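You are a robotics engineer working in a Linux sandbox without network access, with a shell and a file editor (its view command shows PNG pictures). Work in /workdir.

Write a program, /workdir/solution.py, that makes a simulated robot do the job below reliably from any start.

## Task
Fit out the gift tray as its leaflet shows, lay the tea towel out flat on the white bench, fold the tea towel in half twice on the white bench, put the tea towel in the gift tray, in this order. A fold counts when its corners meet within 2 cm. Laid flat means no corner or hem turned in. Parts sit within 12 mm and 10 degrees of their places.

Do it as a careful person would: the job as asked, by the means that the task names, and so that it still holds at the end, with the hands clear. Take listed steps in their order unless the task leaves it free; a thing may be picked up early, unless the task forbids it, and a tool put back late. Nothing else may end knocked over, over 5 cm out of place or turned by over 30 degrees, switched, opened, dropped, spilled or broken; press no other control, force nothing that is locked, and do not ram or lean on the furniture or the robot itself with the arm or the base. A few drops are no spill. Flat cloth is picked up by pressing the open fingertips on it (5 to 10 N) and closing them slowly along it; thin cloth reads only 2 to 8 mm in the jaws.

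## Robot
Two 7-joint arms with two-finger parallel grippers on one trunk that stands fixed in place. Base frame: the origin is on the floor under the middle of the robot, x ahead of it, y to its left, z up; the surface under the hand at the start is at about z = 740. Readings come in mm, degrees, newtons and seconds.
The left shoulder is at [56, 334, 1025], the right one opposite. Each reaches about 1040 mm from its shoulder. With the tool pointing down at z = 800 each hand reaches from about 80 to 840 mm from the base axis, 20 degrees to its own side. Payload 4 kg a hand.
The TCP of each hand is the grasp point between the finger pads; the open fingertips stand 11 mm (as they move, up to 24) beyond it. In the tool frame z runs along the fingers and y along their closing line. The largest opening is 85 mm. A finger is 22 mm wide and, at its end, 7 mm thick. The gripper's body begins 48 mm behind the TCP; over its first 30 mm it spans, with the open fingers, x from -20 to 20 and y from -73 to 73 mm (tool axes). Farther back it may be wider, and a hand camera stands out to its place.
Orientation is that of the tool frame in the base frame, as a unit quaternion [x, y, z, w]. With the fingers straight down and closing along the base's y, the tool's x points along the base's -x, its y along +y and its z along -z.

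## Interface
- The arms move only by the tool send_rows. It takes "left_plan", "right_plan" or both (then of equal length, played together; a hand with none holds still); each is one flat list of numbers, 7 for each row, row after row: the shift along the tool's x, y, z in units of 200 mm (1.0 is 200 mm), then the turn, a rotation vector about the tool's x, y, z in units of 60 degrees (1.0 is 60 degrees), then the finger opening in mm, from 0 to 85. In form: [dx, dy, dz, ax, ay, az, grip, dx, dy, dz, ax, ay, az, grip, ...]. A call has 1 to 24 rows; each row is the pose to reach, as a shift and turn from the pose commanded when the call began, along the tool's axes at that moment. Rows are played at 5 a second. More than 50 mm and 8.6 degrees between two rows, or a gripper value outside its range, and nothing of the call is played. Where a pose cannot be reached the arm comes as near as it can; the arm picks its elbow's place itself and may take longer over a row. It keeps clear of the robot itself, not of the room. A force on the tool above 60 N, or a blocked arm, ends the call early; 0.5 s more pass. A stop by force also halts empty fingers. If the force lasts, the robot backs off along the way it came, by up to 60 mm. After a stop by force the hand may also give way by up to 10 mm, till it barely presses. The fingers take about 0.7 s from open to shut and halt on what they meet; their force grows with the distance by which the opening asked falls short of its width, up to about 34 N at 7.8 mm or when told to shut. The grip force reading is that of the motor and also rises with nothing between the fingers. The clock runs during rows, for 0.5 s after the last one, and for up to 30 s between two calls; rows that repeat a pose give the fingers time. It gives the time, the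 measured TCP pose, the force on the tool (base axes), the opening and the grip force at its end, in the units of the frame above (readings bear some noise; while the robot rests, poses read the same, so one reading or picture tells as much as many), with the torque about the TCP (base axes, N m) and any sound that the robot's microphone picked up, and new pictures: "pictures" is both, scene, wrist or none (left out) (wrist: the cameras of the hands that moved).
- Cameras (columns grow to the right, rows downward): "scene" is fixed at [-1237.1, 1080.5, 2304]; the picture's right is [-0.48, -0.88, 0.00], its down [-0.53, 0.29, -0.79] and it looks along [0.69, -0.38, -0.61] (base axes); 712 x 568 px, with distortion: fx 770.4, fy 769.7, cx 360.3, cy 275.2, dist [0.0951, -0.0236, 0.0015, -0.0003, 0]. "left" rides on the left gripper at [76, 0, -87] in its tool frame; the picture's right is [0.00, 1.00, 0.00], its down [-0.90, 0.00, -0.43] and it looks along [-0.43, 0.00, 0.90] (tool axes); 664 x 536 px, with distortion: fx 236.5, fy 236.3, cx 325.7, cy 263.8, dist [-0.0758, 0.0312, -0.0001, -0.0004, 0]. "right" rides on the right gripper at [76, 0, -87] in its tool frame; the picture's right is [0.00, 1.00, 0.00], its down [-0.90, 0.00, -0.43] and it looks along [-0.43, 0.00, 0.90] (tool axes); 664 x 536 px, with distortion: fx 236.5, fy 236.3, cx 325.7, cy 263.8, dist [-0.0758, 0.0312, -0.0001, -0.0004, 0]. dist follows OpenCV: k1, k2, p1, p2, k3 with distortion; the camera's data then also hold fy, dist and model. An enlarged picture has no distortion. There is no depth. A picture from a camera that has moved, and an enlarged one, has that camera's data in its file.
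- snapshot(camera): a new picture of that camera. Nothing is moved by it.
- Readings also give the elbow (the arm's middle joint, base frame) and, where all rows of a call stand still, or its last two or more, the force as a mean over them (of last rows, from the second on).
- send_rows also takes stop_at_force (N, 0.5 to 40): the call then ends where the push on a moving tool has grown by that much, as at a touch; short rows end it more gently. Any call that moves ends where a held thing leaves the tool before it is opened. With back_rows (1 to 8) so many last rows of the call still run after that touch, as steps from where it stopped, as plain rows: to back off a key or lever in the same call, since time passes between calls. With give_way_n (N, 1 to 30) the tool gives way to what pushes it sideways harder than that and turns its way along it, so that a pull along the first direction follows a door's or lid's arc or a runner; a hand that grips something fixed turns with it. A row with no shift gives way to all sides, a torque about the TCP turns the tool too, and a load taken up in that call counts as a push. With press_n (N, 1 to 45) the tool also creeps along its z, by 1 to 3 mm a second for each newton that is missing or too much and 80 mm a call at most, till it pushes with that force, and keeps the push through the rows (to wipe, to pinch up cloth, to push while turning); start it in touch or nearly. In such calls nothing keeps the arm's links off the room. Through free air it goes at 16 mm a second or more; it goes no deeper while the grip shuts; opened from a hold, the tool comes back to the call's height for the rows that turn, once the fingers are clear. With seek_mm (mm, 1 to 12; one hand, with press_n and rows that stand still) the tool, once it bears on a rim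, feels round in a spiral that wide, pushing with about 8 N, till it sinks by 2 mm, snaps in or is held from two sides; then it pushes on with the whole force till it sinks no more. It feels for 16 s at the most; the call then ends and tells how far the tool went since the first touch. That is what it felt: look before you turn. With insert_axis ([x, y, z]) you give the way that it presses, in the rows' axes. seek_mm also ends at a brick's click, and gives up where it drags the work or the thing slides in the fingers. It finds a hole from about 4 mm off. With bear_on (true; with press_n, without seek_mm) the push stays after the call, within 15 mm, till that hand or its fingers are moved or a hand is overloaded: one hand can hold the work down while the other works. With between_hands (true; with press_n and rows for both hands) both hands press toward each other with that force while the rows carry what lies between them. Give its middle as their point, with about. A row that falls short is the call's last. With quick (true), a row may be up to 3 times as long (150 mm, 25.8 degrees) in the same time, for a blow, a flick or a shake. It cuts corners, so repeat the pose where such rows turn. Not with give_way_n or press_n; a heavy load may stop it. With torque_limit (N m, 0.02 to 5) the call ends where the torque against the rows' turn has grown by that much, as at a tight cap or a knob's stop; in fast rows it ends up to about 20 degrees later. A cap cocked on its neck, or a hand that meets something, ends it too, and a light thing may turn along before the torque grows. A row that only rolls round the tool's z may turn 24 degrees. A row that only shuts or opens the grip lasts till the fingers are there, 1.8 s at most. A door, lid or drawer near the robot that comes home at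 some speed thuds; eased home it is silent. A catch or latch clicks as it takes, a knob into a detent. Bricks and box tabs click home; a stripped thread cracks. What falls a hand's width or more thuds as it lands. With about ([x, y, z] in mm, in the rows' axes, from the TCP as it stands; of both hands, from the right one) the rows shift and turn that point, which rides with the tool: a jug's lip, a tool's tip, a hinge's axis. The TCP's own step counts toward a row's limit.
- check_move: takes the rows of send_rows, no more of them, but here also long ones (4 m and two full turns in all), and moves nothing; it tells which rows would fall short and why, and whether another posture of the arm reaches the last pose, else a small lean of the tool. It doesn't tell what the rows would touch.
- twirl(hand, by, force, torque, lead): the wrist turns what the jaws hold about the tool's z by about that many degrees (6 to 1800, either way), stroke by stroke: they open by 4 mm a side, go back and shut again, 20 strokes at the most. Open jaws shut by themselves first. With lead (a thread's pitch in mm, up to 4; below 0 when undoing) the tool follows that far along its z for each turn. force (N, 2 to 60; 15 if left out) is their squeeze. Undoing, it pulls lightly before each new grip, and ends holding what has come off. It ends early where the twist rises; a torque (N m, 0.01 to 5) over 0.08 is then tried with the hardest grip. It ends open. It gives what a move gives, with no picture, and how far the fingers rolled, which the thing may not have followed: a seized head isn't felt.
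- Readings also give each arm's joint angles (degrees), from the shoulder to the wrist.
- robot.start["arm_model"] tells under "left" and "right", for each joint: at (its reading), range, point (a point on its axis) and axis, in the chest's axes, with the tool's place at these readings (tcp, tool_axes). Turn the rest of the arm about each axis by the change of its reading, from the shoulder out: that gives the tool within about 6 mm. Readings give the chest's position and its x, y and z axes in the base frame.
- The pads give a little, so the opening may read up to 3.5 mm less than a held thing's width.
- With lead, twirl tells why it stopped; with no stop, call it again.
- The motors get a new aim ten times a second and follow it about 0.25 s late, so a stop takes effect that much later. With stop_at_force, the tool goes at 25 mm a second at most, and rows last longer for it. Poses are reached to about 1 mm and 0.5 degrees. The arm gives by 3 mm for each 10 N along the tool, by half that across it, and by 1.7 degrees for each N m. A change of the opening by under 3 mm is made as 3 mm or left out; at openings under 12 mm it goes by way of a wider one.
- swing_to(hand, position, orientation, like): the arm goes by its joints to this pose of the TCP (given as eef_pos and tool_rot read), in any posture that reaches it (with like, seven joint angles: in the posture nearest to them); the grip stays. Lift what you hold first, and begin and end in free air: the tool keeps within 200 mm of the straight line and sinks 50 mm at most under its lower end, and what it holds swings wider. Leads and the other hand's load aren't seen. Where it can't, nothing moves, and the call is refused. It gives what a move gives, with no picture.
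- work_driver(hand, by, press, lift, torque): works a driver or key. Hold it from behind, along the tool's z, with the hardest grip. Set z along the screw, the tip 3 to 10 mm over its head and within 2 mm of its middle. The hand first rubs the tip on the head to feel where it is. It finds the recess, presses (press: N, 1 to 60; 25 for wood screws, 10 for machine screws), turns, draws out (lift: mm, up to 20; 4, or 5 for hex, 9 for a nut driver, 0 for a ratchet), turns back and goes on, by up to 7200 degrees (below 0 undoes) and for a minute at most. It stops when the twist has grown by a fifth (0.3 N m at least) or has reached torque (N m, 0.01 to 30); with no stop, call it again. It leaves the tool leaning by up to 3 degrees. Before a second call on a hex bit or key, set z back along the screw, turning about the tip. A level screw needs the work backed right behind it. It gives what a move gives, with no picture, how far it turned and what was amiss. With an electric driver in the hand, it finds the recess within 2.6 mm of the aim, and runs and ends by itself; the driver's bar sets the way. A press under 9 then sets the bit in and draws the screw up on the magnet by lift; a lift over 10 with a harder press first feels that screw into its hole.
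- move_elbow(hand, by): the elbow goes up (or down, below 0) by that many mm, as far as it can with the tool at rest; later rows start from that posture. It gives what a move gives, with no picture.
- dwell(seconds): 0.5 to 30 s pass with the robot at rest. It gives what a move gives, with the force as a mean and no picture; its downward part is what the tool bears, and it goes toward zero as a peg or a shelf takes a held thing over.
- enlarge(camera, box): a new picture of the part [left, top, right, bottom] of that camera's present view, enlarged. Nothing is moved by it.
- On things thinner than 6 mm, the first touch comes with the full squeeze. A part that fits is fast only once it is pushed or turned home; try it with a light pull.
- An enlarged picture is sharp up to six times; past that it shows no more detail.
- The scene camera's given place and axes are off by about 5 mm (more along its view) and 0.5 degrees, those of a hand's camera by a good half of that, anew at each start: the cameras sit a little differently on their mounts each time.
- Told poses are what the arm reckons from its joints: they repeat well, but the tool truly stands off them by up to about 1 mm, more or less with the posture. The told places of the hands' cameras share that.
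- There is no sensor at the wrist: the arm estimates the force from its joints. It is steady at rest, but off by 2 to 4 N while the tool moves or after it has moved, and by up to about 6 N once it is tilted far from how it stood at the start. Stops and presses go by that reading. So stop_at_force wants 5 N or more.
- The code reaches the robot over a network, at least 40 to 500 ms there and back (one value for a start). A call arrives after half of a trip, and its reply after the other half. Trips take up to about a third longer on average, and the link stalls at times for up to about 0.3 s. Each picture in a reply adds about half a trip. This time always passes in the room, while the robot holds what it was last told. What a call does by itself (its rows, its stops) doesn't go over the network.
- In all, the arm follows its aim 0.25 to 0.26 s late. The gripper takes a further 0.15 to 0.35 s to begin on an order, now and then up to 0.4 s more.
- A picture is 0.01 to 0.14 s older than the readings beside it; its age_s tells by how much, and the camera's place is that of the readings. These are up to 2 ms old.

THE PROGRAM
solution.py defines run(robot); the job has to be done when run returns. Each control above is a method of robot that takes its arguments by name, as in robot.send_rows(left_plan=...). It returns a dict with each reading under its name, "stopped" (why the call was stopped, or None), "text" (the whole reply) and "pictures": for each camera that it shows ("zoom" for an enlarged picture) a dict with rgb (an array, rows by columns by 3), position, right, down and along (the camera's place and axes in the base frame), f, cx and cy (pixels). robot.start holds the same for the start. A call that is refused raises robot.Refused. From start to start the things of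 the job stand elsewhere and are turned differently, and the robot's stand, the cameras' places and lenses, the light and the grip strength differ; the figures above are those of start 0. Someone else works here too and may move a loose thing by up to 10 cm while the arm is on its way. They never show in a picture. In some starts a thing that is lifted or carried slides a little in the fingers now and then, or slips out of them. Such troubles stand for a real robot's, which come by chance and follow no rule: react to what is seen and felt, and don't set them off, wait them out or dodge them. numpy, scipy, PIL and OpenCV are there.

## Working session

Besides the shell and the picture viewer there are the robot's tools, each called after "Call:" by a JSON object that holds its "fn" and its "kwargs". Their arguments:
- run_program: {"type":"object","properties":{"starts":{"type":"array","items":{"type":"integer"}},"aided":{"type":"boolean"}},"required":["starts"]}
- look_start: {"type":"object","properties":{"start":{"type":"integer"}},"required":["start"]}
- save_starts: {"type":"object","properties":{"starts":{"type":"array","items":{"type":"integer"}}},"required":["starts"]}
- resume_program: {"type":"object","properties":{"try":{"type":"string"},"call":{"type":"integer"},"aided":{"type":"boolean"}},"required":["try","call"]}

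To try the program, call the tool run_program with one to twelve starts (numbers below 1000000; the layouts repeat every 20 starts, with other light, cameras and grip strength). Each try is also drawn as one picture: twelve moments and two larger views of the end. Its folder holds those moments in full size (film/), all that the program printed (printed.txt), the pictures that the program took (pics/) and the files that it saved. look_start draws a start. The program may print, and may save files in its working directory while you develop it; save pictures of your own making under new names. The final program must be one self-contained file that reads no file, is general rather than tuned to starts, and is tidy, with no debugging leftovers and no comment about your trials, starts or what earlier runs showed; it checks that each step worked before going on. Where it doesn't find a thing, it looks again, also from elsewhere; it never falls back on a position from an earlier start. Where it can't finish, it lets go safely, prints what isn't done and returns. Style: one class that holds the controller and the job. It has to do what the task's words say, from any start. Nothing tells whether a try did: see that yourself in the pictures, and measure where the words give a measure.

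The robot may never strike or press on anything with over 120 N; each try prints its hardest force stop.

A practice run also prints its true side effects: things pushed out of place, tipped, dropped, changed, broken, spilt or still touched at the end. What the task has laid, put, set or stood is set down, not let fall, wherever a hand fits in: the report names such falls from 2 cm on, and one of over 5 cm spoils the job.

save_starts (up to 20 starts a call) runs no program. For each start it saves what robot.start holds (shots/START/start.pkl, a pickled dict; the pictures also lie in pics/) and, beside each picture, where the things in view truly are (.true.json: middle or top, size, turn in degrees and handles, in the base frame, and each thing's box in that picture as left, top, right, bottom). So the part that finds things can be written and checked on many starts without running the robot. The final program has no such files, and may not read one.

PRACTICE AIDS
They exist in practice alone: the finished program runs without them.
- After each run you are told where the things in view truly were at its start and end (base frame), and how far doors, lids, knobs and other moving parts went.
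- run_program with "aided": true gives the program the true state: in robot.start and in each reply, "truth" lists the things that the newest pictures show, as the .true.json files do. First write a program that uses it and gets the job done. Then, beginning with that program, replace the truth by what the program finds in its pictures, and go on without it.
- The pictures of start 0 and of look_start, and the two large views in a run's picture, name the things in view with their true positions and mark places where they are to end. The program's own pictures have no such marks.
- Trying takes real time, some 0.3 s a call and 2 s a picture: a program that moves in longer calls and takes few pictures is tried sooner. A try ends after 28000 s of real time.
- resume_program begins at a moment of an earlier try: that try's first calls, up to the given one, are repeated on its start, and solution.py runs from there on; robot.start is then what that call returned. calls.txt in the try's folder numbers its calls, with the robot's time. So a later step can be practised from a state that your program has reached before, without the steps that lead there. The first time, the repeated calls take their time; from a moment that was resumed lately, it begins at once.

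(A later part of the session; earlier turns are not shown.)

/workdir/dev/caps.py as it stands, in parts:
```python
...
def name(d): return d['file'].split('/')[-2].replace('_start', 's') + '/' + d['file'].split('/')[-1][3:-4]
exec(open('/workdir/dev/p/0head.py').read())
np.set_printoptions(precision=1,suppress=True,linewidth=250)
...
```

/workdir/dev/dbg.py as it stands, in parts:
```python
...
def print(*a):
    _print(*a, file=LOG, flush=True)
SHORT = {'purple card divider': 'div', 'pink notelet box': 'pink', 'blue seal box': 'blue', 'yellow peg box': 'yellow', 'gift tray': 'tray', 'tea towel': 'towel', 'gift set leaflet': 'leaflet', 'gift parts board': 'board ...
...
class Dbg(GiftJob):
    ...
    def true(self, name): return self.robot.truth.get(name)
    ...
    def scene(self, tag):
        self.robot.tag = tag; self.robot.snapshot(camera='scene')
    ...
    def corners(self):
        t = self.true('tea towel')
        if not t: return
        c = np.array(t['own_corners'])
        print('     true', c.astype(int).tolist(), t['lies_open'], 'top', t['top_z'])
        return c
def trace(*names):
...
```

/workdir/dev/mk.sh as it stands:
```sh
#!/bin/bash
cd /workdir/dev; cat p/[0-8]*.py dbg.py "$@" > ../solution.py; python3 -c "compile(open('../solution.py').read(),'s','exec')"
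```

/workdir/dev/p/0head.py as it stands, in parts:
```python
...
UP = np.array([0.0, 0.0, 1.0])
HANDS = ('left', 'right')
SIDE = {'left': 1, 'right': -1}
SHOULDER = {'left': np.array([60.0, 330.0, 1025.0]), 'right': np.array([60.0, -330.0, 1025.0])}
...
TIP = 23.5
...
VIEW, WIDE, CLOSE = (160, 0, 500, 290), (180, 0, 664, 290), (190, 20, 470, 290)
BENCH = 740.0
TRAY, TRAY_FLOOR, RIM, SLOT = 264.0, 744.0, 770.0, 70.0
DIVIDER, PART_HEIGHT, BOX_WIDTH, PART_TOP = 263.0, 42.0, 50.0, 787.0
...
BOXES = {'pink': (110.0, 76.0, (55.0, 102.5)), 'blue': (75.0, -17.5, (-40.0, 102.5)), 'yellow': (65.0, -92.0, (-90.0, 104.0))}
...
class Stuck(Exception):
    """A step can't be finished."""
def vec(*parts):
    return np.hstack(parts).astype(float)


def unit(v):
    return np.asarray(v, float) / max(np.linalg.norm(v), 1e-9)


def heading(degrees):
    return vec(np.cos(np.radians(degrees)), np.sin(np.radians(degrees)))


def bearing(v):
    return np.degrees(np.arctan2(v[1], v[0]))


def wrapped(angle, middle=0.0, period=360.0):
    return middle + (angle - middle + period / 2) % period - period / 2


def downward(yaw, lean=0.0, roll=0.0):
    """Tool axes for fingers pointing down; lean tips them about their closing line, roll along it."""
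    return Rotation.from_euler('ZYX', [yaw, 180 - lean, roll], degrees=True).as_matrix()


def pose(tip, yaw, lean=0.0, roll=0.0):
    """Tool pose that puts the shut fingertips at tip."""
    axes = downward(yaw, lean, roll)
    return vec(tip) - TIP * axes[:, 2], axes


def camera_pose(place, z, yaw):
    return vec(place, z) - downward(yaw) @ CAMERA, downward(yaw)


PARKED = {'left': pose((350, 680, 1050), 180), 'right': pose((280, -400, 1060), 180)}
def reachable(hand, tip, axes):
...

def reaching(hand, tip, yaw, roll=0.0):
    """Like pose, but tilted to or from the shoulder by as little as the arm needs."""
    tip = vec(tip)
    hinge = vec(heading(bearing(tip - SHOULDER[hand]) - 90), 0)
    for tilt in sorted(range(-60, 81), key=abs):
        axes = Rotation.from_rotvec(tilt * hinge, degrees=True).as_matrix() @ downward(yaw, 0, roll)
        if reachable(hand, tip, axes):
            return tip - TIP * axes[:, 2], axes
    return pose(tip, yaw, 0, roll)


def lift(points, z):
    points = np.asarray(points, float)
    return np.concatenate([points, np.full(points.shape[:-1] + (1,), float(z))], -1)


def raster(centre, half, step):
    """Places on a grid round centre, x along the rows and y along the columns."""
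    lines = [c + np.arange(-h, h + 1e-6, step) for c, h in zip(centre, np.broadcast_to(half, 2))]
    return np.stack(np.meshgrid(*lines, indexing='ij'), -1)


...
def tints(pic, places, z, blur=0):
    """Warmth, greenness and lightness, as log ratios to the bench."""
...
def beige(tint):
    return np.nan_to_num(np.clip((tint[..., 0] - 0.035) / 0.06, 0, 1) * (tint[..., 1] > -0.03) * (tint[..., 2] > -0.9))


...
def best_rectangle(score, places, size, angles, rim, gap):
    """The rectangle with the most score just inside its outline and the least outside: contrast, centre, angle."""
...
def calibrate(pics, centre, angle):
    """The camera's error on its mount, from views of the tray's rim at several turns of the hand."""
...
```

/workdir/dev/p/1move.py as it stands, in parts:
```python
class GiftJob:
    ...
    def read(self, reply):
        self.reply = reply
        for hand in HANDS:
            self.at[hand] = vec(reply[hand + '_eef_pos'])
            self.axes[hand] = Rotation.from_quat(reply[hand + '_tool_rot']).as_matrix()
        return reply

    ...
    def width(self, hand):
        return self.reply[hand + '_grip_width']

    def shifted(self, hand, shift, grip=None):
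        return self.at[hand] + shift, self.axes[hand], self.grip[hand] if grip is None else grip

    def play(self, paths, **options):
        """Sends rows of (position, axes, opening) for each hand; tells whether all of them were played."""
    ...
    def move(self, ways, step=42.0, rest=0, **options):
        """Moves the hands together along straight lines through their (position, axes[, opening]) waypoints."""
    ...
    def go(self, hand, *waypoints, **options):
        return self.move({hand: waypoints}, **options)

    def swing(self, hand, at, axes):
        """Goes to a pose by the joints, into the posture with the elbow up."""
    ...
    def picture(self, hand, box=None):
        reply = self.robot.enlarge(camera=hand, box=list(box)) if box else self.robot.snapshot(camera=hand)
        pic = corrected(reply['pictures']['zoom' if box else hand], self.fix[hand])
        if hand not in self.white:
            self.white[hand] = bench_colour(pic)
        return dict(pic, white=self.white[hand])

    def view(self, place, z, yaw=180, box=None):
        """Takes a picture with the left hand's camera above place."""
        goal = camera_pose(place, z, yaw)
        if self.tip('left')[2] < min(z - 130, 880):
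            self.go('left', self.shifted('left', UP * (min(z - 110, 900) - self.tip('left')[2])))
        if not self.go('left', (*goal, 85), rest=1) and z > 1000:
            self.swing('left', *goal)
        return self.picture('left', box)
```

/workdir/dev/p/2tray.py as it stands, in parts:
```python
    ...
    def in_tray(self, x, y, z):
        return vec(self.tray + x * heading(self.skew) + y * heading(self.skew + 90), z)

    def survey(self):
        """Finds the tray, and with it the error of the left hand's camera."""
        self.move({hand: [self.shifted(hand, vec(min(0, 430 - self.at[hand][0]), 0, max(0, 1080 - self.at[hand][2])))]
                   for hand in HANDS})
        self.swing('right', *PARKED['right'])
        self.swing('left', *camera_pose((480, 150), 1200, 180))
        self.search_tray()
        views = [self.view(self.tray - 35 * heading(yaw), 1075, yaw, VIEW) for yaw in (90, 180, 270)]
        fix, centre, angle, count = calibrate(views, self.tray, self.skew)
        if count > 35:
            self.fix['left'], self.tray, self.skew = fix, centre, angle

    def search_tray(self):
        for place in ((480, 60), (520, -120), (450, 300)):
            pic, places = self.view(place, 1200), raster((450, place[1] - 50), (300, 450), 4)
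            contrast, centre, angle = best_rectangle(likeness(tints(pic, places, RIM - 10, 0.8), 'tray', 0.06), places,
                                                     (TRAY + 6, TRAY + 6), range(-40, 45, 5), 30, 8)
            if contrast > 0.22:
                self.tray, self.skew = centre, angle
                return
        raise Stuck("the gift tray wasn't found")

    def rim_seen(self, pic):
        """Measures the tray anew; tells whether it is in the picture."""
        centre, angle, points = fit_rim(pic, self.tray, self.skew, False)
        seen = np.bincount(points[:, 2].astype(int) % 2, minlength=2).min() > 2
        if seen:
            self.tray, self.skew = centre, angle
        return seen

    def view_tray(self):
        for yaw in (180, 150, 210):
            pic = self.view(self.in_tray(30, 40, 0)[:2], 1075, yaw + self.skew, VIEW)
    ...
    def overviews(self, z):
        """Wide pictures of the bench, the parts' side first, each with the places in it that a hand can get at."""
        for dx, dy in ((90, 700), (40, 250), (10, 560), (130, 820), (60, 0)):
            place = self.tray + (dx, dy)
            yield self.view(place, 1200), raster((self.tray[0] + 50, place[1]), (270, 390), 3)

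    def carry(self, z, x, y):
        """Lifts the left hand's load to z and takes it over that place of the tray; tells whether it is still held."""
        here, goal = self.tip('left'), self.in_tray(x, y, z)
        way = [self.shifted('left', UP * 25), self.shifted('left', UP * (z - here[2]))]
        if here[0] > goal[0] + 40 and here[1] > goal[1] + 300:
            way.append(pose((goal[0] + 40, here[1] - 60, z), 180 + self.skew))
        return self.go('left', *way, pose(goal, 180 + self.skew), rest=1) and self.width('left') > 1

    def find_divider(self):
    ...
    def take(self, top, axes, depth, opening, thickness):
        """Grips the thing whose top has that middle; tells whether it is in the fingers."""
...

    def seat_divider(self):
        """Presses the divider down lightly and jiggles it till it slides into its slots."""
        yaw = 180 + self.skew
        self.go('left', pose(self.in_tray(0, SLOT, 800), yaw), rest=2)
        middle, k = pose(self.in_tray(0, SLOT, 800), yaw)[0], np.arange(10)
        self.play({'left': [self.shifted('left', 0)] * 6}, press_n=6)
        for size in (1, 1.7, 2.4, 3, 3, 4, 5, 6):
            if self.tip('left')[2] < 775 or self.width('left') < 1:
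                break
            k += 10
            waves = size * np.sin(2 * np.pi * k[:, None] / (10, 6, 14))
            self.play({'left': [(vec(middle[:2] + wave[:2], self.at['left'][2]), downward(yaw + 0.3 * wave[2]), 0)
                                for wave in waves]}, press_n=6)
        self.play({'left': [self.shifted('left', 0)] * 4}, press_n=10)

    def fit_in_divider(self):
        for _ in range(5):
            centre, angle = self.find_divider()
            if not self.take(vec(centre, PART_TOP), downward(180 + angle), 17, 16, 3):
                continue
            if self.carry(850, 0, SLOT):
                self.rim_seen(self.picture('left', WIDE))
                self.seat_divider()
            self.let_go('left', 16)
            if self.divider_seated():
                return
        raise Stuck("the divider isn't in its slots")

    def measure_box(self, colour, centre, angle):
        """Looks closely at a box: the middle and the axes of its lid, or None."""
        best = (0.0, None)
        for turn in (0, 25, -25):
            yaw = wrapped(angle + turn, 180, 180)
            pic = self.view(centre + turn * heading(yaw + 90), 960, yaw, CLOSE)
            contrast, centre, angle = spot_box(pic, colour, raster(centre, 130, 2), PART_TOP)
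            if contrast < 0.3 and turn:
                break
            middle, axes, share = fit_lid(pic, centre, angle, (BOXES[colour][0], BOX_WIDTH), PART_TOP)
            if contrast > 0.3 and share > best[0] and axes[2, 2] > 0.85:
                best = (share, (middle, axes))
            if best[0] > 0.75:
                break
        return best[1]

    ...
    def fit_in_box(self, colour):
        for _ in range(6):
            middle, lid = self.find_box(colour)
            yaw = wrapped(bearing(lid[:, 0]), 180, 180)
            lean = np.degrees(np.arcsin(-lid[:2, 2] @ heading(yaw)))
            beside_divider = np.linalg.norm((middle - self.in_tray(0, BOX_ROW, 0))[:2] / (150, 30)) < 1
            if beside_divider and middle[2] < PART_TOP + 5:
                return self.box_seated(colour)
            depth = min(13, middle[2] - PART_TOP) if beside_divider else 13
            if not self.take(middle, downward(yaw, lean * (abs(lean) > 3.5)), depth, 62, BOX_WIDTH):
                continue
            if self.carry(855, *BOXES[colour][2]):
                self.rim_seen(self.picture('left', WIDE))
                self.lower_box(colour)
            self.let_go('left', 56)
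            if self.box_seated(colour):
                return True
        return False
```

View /workdir/v/m.png

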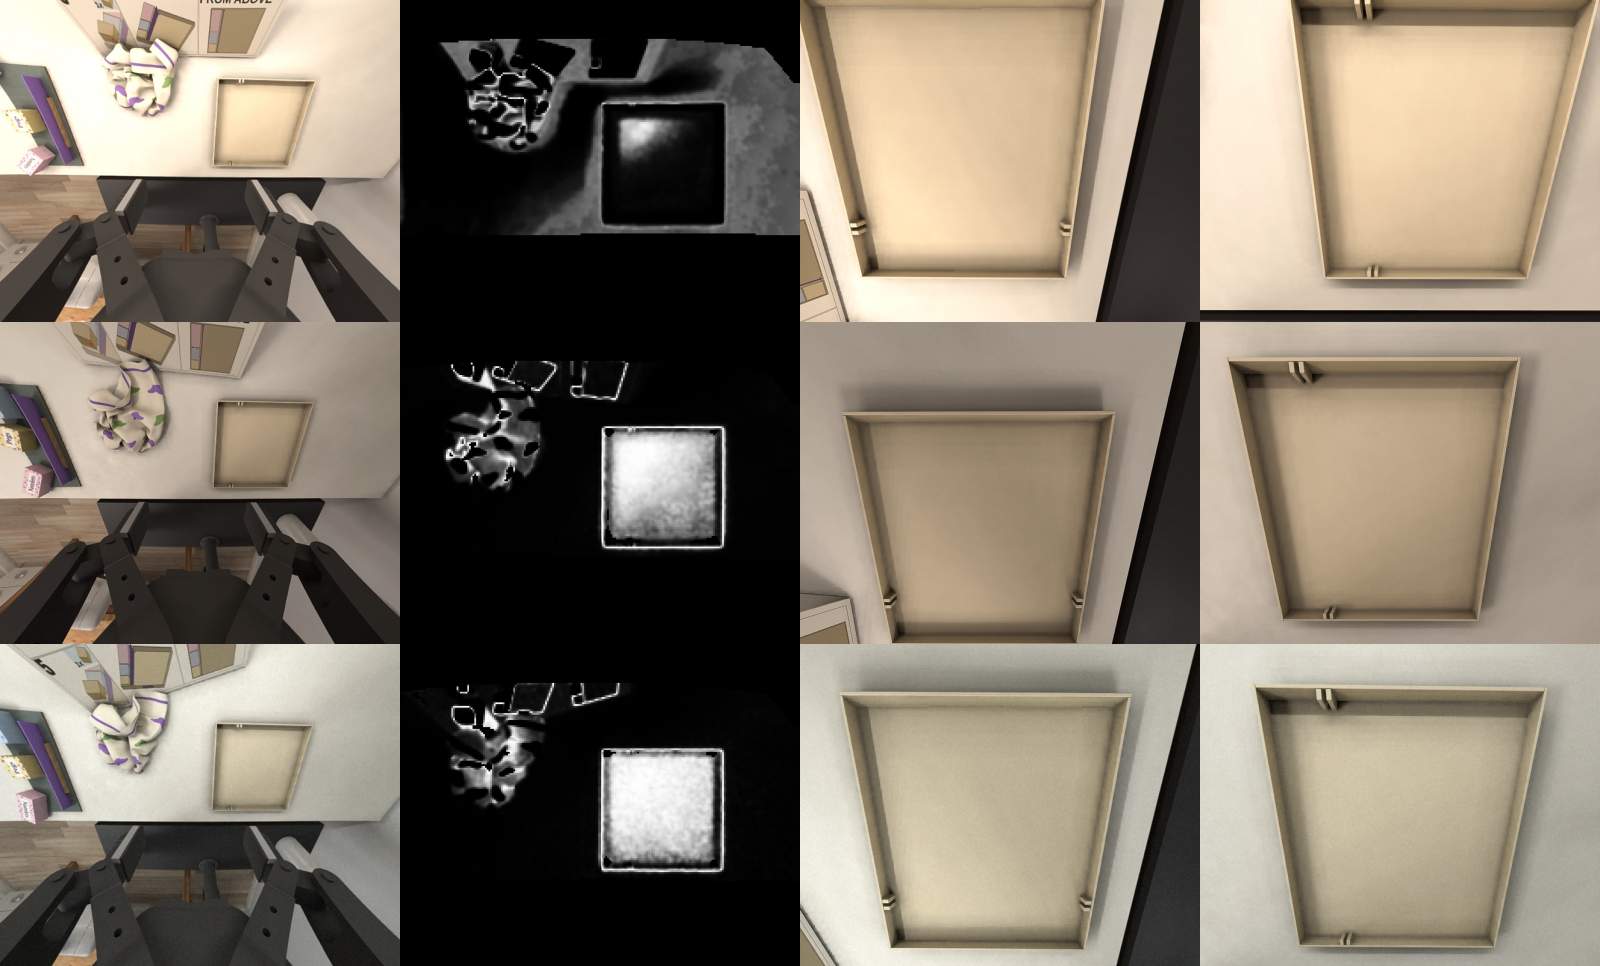

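```bash
cd /workdir/dev; python3 - <<'E'
s=open('p/0head.py').read()
a=s.index("def reaching("); b=s.index("def lift(")
s=s[:a]+'''def reaching(hand, tip, yaw, roll=0.0):
    """Like pose, but tilted to or from the shoulder by as little as the arm needs."""
    tip = vec(tip)
    hinge = vec(heading(bearing(tip - SHOULDER[hand]) - 90), 0)
    for tilt in sorted(range(-60, 81), key=abs):
        axes = Rotation.from_rotvec(tilt * hinge, degrees=True).as_matrix() @ downward(yaw, 0, roll)
        if reachable(hand, tip, axes):
            return tip - TIP * axes[:, 2], axes
    return pose(tip, yaw, 0, roll)


def leaning(hand, tip, yaw):
    """Like reaching, but with both fingertips at one height wherever that can be done."""
    for lean in sorted(range(-35, 36), key=abs):
        if reachable(hand, vec(tip), downward(yaw, lean)):
            return pose(tip, yaw, lean)
    return reaching(hand, tip, yaw)


'''+s[b:]
open('p/0head.py','w').write(s)

s=open('p/1move.py').read()
a=s.index("    def view(")
s=s[:a]+'''    def view(self, place, z, yaw=180, box=None, hand='left'):
        """Takes a picture with that hand's camera above place, and puts right an arm that has got into a twist."""
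        at, axes = camera_pose(place, z, yaw)
        goal = reaching(hand, at + TIP * axes[:, 2], yaw)
        rise = max(0, min(z - 110, 890) - self.tip(hand)[2])
        arrived = self.go(hand, self.shifted(hand, UP * rise), (*goal, 85), rest=1)
        joints = self.reply[hand + '_joint angles']
        if z > 1000 and (not arrived or abs(joints[0]) > 110 or abs(joints[2]) > 70):
            self.swing(hand, *goal)
        return self.picture(hand, box)
'''
open('p/1move.py','w').write(s)

s=open('p/2tray.py').read()
a=s.index("    def survey("); b=s.index("    def rim_seen")
s=s[:a]+'''    def survey(self):
        """Finds the tray, and with it the errors of the hands' cameras."""
        self.move({hand: [self.shifted(hand, vec(min(0, 430 - self.at[hand][0]), 0, max(0, 1080 - self.at[hand][2])))]
                   for hand in HANDS})
        self.swing('right', *PARKED['right'])
        self.swing('left', *camera_pose((480, 150), 1200, 180))
        self.search_tray()
        self.park('left')
        self.view(self.tray + (60, 0), 1130, hand='right')
        for hand in ('right', 'left'):
            views = [self.view(self.tray - 35 * heading(yaw), 1075, yaw, VIEW, hand) for yaw in (270, 180, 90)]
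            fix, centre, angle, count = calibrate(views, self.tray, self.skew)
            if count > 45:
                self.fix[hand], self.tray, self.skew = fix, centre, angle
            if hand == 'right':
                self.park(hand)

    def park(self, hand):
        here = self.tip(hand)
        self.go(hand, self.shifted(hand, UP * max(0, 900 - here[2])), (*PARKED[hand], 85))

    def search_tray(self):
        for place in ((480, 60), (520, -120), (450, 300)):
            pic, places = self.view(place, 1200), raster((450, place[1] - 50), (300, 450), 4)
            contrast, centre, angle = best_rectangle(beige(tints(pic, places, RIM - 4, 0.6)), places,
                                                     (TRAY + 6, TRAY + 6), range(-40, 45, 5), 24, 2)
            if contrast > 0.5:
                self.tray, self.skew = centre, angle
                return
        raise Stuck("the gift tray wasn't found")

'''+s[b:]
s=s.replace("((90, 700), (40, 250), (10, 560), (130, 820), (60, 0))","((90, 680), (40, 250), (10, 560), (40, 800), (60, 0))")
s=s.replace('''    def seat_divider(self):
        """Presses the divider down lightly and jiggles it till it slides into its slots."""
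        yaw = 180 + self.skew
        self.go('left', pose(self.in_tray(0, SLOT, 800), yaw), rest=2)
        middle, k = pose(self.in_tray(0, SLOT, 800), yaw)[0], np.arange(10)
''','''    def seat_divider(self, offset):
        """Presses the divider, held that far from its middle, down lightly and jiggles it into its slots."""
        yaw = 180 + self.skew
        middle, k = self.in_tray(offset, SLOT, 800), np.arange(10)
        self.go('left', pose(middle, yaw), rest=2)
''')
s=s.replace('''        for _ in range(5):
            centre, angle = self.find_divider()
            if not self.take(vec(centre, PART_TOP), downward(180 + angle), 17, 16, 3):
                continue
            if self.carry(850, 0, SLOT):
                self.rim_seen(self.picture('left', WIDE))
                self.seat_divider()''','''        for offset in (0, 45, -45, 20, 75, -75):
            centre, angle = self.find_divider()
            if not self.take(vec(centre + offset * heading(angle), PART_TOP), downward(180 + angle), 17, 13, 3):
                continue
            if self.carry(850, offset, SLOT):
                self.rim_seen(self.picture('left', WIDE))
                self.seat_divider(offset)''')
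s=s.replace('''            if not self.take(middle, downward(yaw, lean * (abs(lean) > 3.5)), depth, 62, BOX_WIDTH):
''','''            roll = np.degrees(np.arcsin(lid[:2, 2] @ heading(yaw + 90)))
            if not self.take(middle, downward(yaw, lean * (abs(lean) > 3.5), roll * (abs(roll) > 10)), depth, 62, BOX_WIDTH):
''').replace("axes[2, 2] > 0.85","axes[2, 2] > 0.75")
open('p/2tray.py','w').write(s)
exec(open('p/0head.py').read())
print(downward(180,0,10)[:,2], heading(270))
E
cat > p/3towel.py <<'E'

    # The towel

    def spot(self, x, y, height=0.0):
        """A place given from the bench's near edge and from the tray's side."""
        return vec(self.edge + x, self.side + y, BENCH + height)

    def hold(self, ways, yaws, **options):
        """Takes the fingertips through their (x, y, height) waypoints; tells whether the cloth is still held."""
        self.move({hand: [reaching(hand, self.spot(*point), yaws[hand]) for point in way] for hand, way in ways.items()},
                  **options)
        return self.holding(*ways)

    def holding(self, *hands):
        return all(self.width(hand) > 0.8 for hand in hands)

    def over(self, hand):
        return self.tip(hand) - self.spot(0, 0)

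    def pinch(self, spots, opening=46):
        """Pinches up the cloth at each hand's (place, yaw)."""
        ways = {}
        for hand, (place, yaw) in spots.items():
            at, axes = leaning(hand, vec(place, BENCH + 8), yaw)
            at = at + UP * 11 * abs(axes[2, 0])
            ways[hand] = [(at + 70 * UP, axes, opening), (at, axes)]
        self.move(ways)
        self.play({hand: [self.shifted(hand, 0, opening * share) for share in (1, 1, 1, 1, 0.66, 0.33, 0, 0)]
                   for hand in spots}, press_n=7)
        return self.holding(*spots)

    def release(self, *hands, opening=36):
        self.move({hand: [self.shifted(hand, 0, opening)] * 2 + [self.shifted(hand, 15 * UP), self.shifted(hand, 90 * UP)]
                   for hand in hands})

    def wipe(self, strokes):
        """Draws the cloth along under shut fingertips, for each hand (from, to, yaw)."""
        self.move({hand: [(*leaning(hand, vec(start, BENCH + 60), yaw), 0), leaning(hand, vec(start, BENCH + 10), yaw)]
                   for hand, (start, _, yaw) in strokes.items()})
        count = 2 + int(max(np.linalg.norm(end - start) for start, end, _ in strokes.values()) / 12)
        shares = vec(np.zeros(3), np.linspace(0, 1, count))
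        self.play({hand: [self.shifted(hand, vec(share * (end - start), 0)) for share in shares]
                   for hand, (start, end, _) in strokes.items()}, press_n=6)
        self.move({hand: [self.shifted(hand, 80 * UP)] for hand in strokes})

    def trail(self):
        """Lets the towel hang from the left hand and draws it out along the bench."""
        x, y, _ = self.over('left')
        yaw = wrapped(bearing(self.axes['left'][:, 0]) + 180, 180)
        self.move({'left': [reaching('left', self.spot(*point), turn) for point, turn in (
            ((x, y, 100), yaw), ((150, max(y, 150), 350), (yaw + 90) / 2), ((150, 45, 545), 90))]}, rest=3)
        return self.holding('left') and self.hold({'left': [(150, 50, 505), (150, 540, 45), (150, 570, 40)]}, {'left': 90}, step=35)

    def stretch(self, least, most):
        """Draws the hands apart till the cloth between them is taut."""
        middle, line = (self.tip('left') + self.tip('right')) / 2, unit(self.tip('left') - self.tip('right'))

        def apart(span):
            return {hand: [self.shifted(hand, middle + SIDE[hand] * span / 2 * line - self.tip(hand))] for hand in HANDS}
        pulls = []
        for span in np.arange(least, most, 8):
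            self.move(apart(span), rest=2)
            pulls.append((vec(self.reply['right_wrist_force']) - self.reply['left_wrist_force']) @ line / 2)
            if pulls[-1] - pulls[0] > 3 or not self.holding(*HANDS):
                break
        self.pulls = np.array(pulls)
        return span - 6
E
cat > f3.py <<'E'
trace('survey', 'take', 'divider_seated', 'fit_in_box', 'pinch', 'trail', 'stretch')
class T(Dbg):
    def look(self, tag, hand='left', x=240, y=235, z=1140):
        self.view(self.spot(x, y)[:2], z, 180, (140, 0, 520, 290), hand); c = self.corners()
        return c, vec(self.true('tea towel')['centre'])
    def towel(self):
        self.edge, self.side = self.tray[0] - 195, self.tray[1] + 135
        c, m = self.look('heap')
        self.pinch({'left': (m[:2] + (-75, 0), 180)}, 60)
        for k in range(4):
            self.trail(); hand = self.tip('left')
            if k == 0:
                self.go('left', self.shifted('left', -22 * UP)); self.release('left'); c, m = self.look('trail')
            else: c, m = self.look('trail', 'right', 190, 60, 1060)
            i = np.argmin(c[:, 1]); length = np.linalg.norm(c[i, :2] - hand[:2]); print('length', int(length), 'tip', i)
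            if k and length > 475: break
            if k: self.park('right'); self.go('left', self.shifted('left', -22 * UP)); self.release('left')
            self.pinch({'left': (c[i, :2] + 18 * unit((hand - c[i])[:2]), 270)}, 30)
        self.pinch({'right': (c[i, :2] + 18 * unit((hand - c[i])[:2]), -90)}, 30)
        yaws = {'left': 90, 'right': -90}; d = length - 25
        x, y, _ = self.over('right')
        self.hold({'right': [(x, y + 10, 60), (40, 30, 300)], 'left': [(150, 560, 90), (0, 20 + d, 300)]}, yaws, rest=2)
        d = self.stretch(d - 10, 520); print(self.pulls); self.scene('diag'); self.corners()
        u = heading(98) * d
        way = [(30, 25, 270), (50, 25, 235), (100, 25, 200), (290, 25, 40), (310, 25, 25)]
        self.hold({'right': way, 'left': [(x + u[0], y + u[1], h) for x, y, h in way]}, yaws, step=30)
        a = self.tip('left'); self.release('left'); c, m = self.look('flaps', y=300)
        near = c[np.argsort(c[:, 0])[:2]]; near = near[np.argsort(near[:, 1])]
        self.pinch({'left': (near[1, :2] + 18 * heading(0), 180)}, 30)
        x, y, _ = self.over('left')
        self.move({'left': [reaching('left', self.spot(x + 30, y, 120), 180), reaching('left', self.spot(250, 420, 330), 135)],
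                   'right': [reaching('right', self.spot(280, 40, 120), -90), reaching('right', self.spot(250, 50, 330), -135)]}, rest=2)
        d = self.stretch(370, 430); print(self.pulls); self.scene('hem'); self.corners()
        way = [(330, 330), (320, 295), (250, 260), (10, 50), (-35, 25)]
        self.hold({h: [(x, 232 + SIDE[h] * d / 2, z) for x, z in way] for h in HANDS}, {'left': 135, 'right': -135}, step=25)
        self.release(*HANDS, opening=40); self.park('right'); c, m = self.look('laid')
def run(robot):
    j = T(robot)
    try:
        j.survey(); print('   true tray', j.true('gift tray')['centre'], j.fix)
        j.fit_in_divider()
        for c in BOXES: j.fit_in_box(c)
    except Stuck as e: print('STUCK', e)
    tr = j.true('gift tray')
    print('END t', j.robot.t, tr['yaw'], *[(SHORT[n], (np.array(j.true(n)['centre']) - tr['centre']).astype(int).tolist(), j.true(n)['tilt']) for n in list(SHORT)[:4]])
    j.towel()
E
./mk.sh f3.py
```

```text
[-9.93383978e-17  1.73648178e-01 -9.84807753e-01] [-1.8369702e-16 -1.0000000e+00]
```

Call:
{"fn": "run_program", "kwargs": {"starts": [40,42,44,55,56,57], "aided": true}}

```text
start 40: the program ran to its end; ended at 352 s after 152 calls; force stops 1, the hardest at 61 N; side effects: none; picture: runs/039_start40/film.png
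truly, at the start (base frame, mm): purple card divider middle [435.0, 565.0, 767.0], turned -90.0 degrees; pink notelet box middle [294.0, 671.0, 767.0], turned 38.0 degrees; blue seal box middle [546.0, 678.0, 767.0], turned -105.0 degrees; yellow peg box middle [435.0, 655.0, 767.0], turned 71.0 degrees; tea towel middle [421.0, 298.0, 757.0], its own corners [[378.0, 374.0, 741.0], [311.0, 245.0, 741.0], [547.0, 250.0, 741.0], [455.0, 422.0, 741.0]], 27% lying open; white bench top [630.0, 230.0, 740.0], turned -90.0 degrees; gift tray top [430.0, -112.0, 744.0], turned -90.0 degrees; gift tray middle [430.0, -80.0, 755.0], turned -90.0 degrees; gift set leaflet middle [752.0, 215.0, 873.0], turned -77.0 degrees; gift parts board middle [435.0, 610.0, 748.0], turned -90.0 degrees
truly, at the end (base frame, mm): purple card divider middle [430.0, -11.0, 765.0], turned -90.0 degrees; pink notelet box middle [507.0, 23.0, 765.0], turned 90.0 degrees; blue seal box middle [413.0, 24.0, 765.0], turned -90.0 degrees; yellow peg box middle [339.0, 23.0, 765.0], turned 90.0 degrees; tea towel middle [385.0, 401.0, 752.0], its own corners [[412.0, 153.0, 744.0], [358.0, 380.0, 747.0], [407.0, 637.0, 768.0], [398.0, 351.0, 741.0]], 39% lying open; white bench top [630.0, 230.0, 740.0], turned -90.0 degrees; gift tray top [430.0, -113.0, 744.0], turned -90.0 degrees; gift set leaflet middle [752.0, 215.0, 873.0], turned -77.0 degrees; gift parts board middle [435.0, 610.0, 748.0], turned -90.0 degrees

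start 42: the program ran to its end; ended at 543 s after 251 calls; force stops 2, the hardest at 61 N; side effects: none; picture: runs/039_start42/film.png
truly, at the start (base frame, mm): purple card divider middle [387.0, 601.0, 767.0], turned -92.0 degrees; pink notelet box middle [252.0, 705.0, 767.0], turned -6.0 degrees; blue seal box middle [545.0, 705.0, 767.0], turned 108.0 degrees; yellow peg box middle [338.0, 694.0, 767.0], turned -23.0 degrees; tea towel middle [399.0, 358.0, 757.0], its own corners [[361.0, 432.0, 741.0], [284.0, 304.0, 741.0], [514.0, 323.0, 741.0], [405.0, 467.0, 741.0]], 27% lying open; white bench top [580.0, 280.0, 740.0], turned -90.0 degrees; gift tray top [380.0, -62.0, 744.0], turned -90.0 degrees; gift tray middle [380.0, -30.0, 755.0], turned -90.0 degrees; gift set leaflet middle [657.0, 279.0, 873.0], turned -89.0 degrees; gift parts board middle [389.0, 646.0, 748.0], turned -92.0 degrees
truly, at the end (base frame, mm): purple card divider middle [388.0, 13.0, 765.0], turned -84.0 degrees; pink notelet box middle [460.0, 54.0, 765.0], turned -83.0 degrees; blue seal box middle [368.0, 44.0, 765.0], turned 97.0 degrees; yellow peg box middle [291.0, 29.0, 776.0], turned -169.0 degrees; tea towel middle [288.0, 351.0, 749.0], its own corners [[337.0, 216.0, 742.0], [312.0, 337.0, 742.0], [318.0, 602.0, 741.0], [360.0, 336.0, 741.0]], 34% lying open; white bench top [580.0, 280.0, 740.0], turned -90.0 degrees; gift tray top [398.0, -89.0, 744.0], turned -84.0 degrees; gift parts board middle [206.0, 522.0, 749.0], turned -135.0 degrees; gift set leaflet middle [702.0, 280.0, 873.0], turned -92.0 degrees

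start 44: the program ran to its end; ended at 401 s after 183 calls; force stops 1, the hardest at 61 N; side effects: none; picture: runs/039_start44/film.png
truly, at the start (base frame, mm): purple card divider middle [420.0, 568.0, 767.0], turned -93.0 degrees; pink notelet box middle [322.0, 677.0, 767.0], turned -20.0 degrees; blue seal box middle [567.0, 686.0, 766.0], turned 140.0 degrees; yellow peg box middle [436.0, 644.0, 767.0], turned -93.0 degrees; tea towel middle [547.0, 297.0, 761.0], its own corners [[534.0, 381.0, 741.0], [440.0, 273.0, 741.0], [644.0, 228.0, 780.0], [614.0, 407.0, 743.0]], 26% lying open; white bench top [630.0, 230.0, 740.0], turned -90.0 degrees; gift tray top [430.0, -112.0, 744.0], turned -90.0 degrees; gift tray middle [430.0, -80.0, 755.0], turned -90.0 degrees; gift parts board middle [423.0, 612.0, 748.0], turned -93.0 degrees; gift set leaflet middle [716.0, 154.0, 873.0], turned -95.0 degrees
truly, at the end (base frame, mm): purple card divider middle [431.0, -11.0, 765.0], turned -90.0 degrees; pink notelet box middle [506.0, 24.0, 765.0], turned -90.0 degrees; blue seal box middle [413.0, 24.0, 765.0], turned 90.0 degrees; yellow peg box middle [339.0, 24.0, 765.0], turned -91.0 degrees; tea towel middle [274.0, 479.0, 752.0], its own corners [[181.0, 481.0, 738.0], [395.0, 483.0, 766.0], [293.0, 480.0, 741.0], [385.0, 548.0, 747.0]], 23% lying open; white bench top [630.0, 230.0, 740.0], turned -90.0 degrees; gift tray top [430.0, -113.0, 744.0], turned -90.0 degrees; gift set leaflet middle [721.0, 154.0, 873.0], turned -94.0 degrees; gift parts board middle [423.0, 612.0, 748.0], turned -93.0 degrees

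start 55: the program ran to its end; ended at 379 s after 152 calls; force stops 1, the hardest at 60 N; side effects: none; picture: runs/039_start55/film.png
truly, at the start (base frame, mm): purple card divider middle [506.0, 668.0, 767.0], turned -90.0 degrees; pink notelet box middle [375.0, 786.0, 767.0], turned 163.0 degrees; blue seal box middle [608.0, 724.0, 767.0], turned -176.0 degrees; yellow peg box middle [518.0, 745.0, 767.0], turned -90.0 degrees; tea towel middle [489.0, 368.0, 759.0], its own corners [[449.0, 442.0, 741.0], [381.0, 313.0, 741.0], [602.0, 341.0, 787.0], [515.0, 497.0, 741.0]], 26% lying open; gift tray top [480.0, -12.0, 744.0], turned -90.0 degrees; gift set leaflet middle [689.0, 400.0, 873.0], turned -101.0 degrees; gift tray middle [480.0, 20.0, 755.0], turned -90.0 degrees; gift parts board middle [506.0, 713.0, 748.0], turned -90.0 degrees
truly, at the end (base frame, mm): purple card divider middle [479.0, 90.0, 765.0], turned -90.0 degrees; pink notelet box middle [556.0, 124.0, 765.0], turned 90.0 degrees; blue seal box middle [464.0, 123.0, 765.0], turned -91.0 degrees; yellow peg box middle [389.0, 123.0, 765.0], turned -90.0 degrees; tea towel middle [441.0, 245.0, 755.0], its own corners [[354.0, 426.0, 741.0], [523.0, 196.0, 775.0], [245.0, 187.0, 738.0], [470.0, 271.0, 741.0]], 37% lying open; gift tray top [480.0, -12.0, 744.0], turned -90.0 degrees; gift set leaflet middle [698.0, 398.0, 873.0], turned -99.0 degrees; gift parts board middle [506.0, 713.0, 748.0], turned -90.0 degrees

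start 56: the program ran to its end; ended at 339 s after 149 calls; force stops 0; side effects: none; picture: runs/039_start56/film.png
truly, at the start (base frame, mm): purple card divider middle [435.0, 615.0, 767.0], turned -90.0 degrees; pink notelet box middle [276.0, 703.0, 767.0], turned 21.0 degrees; blue seal box middle [567.0, 671.0, 767.0], turned -117.0 degrees; yellow peg box middle [453.0, 716.0, 767.0], turned 135.0 degrees; tea towel middle [518.0, 319.0, 766.0], its own corners [[494.0, 394.0, 741.0], [421.0, 271.0, 741.0], [613.0, 277.0, 836.0], [558.0, 426.0, 741.0]], 23% lying open; gift tray top [430.0, -62.0, 744.0], turned -90.0 degrees; gift tray middle [430.0, -30.0, 755.0], turned -90.0 degrees; gift parts board middle [435.0, 660.0, 748.0], turned -90.0 degrees
truly, at the end (base frame, mm): purple card divider middle [431.0, 41.0, 765.0], turned -90.0 degrees; pink notelet box middle [507.0, 75.0, 765.0], turned 90.0 degrees; blue seal box middle [414.0, 76.0, 765.0], turned -90.0 degrees; yellow peg box middle [339.0, 74.0, 765.0], turned 91.0 degrees; tea towel middle [416.0, 484.0, 752.0], its own corners [[379.0, 371.0, 741.0], [488.0, 457.0, 771.0], [193.0, 535.0, 754.0], [393.0, 539.0, 741.0]], 30% lying open; gift tray top [431.0, -61.0, 744.0], turned -90.0 degrees; gift set leaflet middle [660.0, 361.0, 873.0], turned -91.0 degrees; gift parts board middle [435.0, 660.0, 748.0], turned -90.0 degrees

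start 57: the program ran to its end; ended at 316 s after 128 calls; force stops 0; side effects: gt towel on the floor; picture: runs/039_start57/film.png
truly, at the start (base frame, mm): purple card divider middle [453.0, 518.0, 767.0], turned -89.0 degrees; pink notelet box middle [305.0, 628.0, 767.0], turned 0.0 degrees; blue seal box middle [602.0, 574.0, 767.0], turned -113.0 degrees; yellow peg box middle [472.0, 568.0, 767.0], turned 9.0 degrees; tea towel middle [457.0, 187.0, 758.0], its own corners [[418.0, 261.0, 741.0], [351.0, 130.0, 741.0], [570.0, 156.0, 742.0], [472.0, 316.0, 745.0]], 27% lying open; white bench top [630.0, 180.0, 740.0], turned -90.0 degrees; gift tray top [430.0, -162.0, 744.0], turned -90.0 degrees; gift tray middle [430.0, -130.0, 755.0], turned -90.0 degrees; gift set leaflet middle [746.0, 218.0, 873.0], turned -104.0 degrees; gift parts board middle [452.0, 563.0, 748.0], turned -89.0 degrees
truly, at the end (base frame, mm): purple card divider middle [453.0, 316.0, 742.0], turned -101.0 degrees; pink notelet box middle [305.0, 628.0, 767.0], turned 0.0 degrees; blue seal box middle [602.0, 574.0, 767.0], turned -113.0 degrees; yellow peg box middle [472.0, 569.0, 767.0], turned 10.0 degrees; tea towel middle [170.0, 195.0, 25.0], its own corners [[154.0, 406.0, 1.0], [193.0, 185.0, 2.0], [264.0, 61.0, 2.0], [48.0, 281.0, 23.0]], 50% lying open; white bench top [630.0, 180.0, 740.0], turned -90.0 degrees; gift tray top [430.0, -162.0, 744.0], turned -90.0 degrees; gift set leaflet middle [746.0, 218.0, 873.0], turned -104.0 degrees; gift tray middle [430.0, -130.0, 755.0], turned -90.0 degrees; gift parts board middle [452.0, 563.0, 748.0], turned -89.0 degrees
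```

```bash
cd /workdir/runs; for d in 038_*; do echo == $d; grep -v "^      \[" $d/log.txt | grep -v "take.*True" | cut -c1-170; done
```

```text
== 038_*grep: 038_*/log.txt: No such file or directory
```

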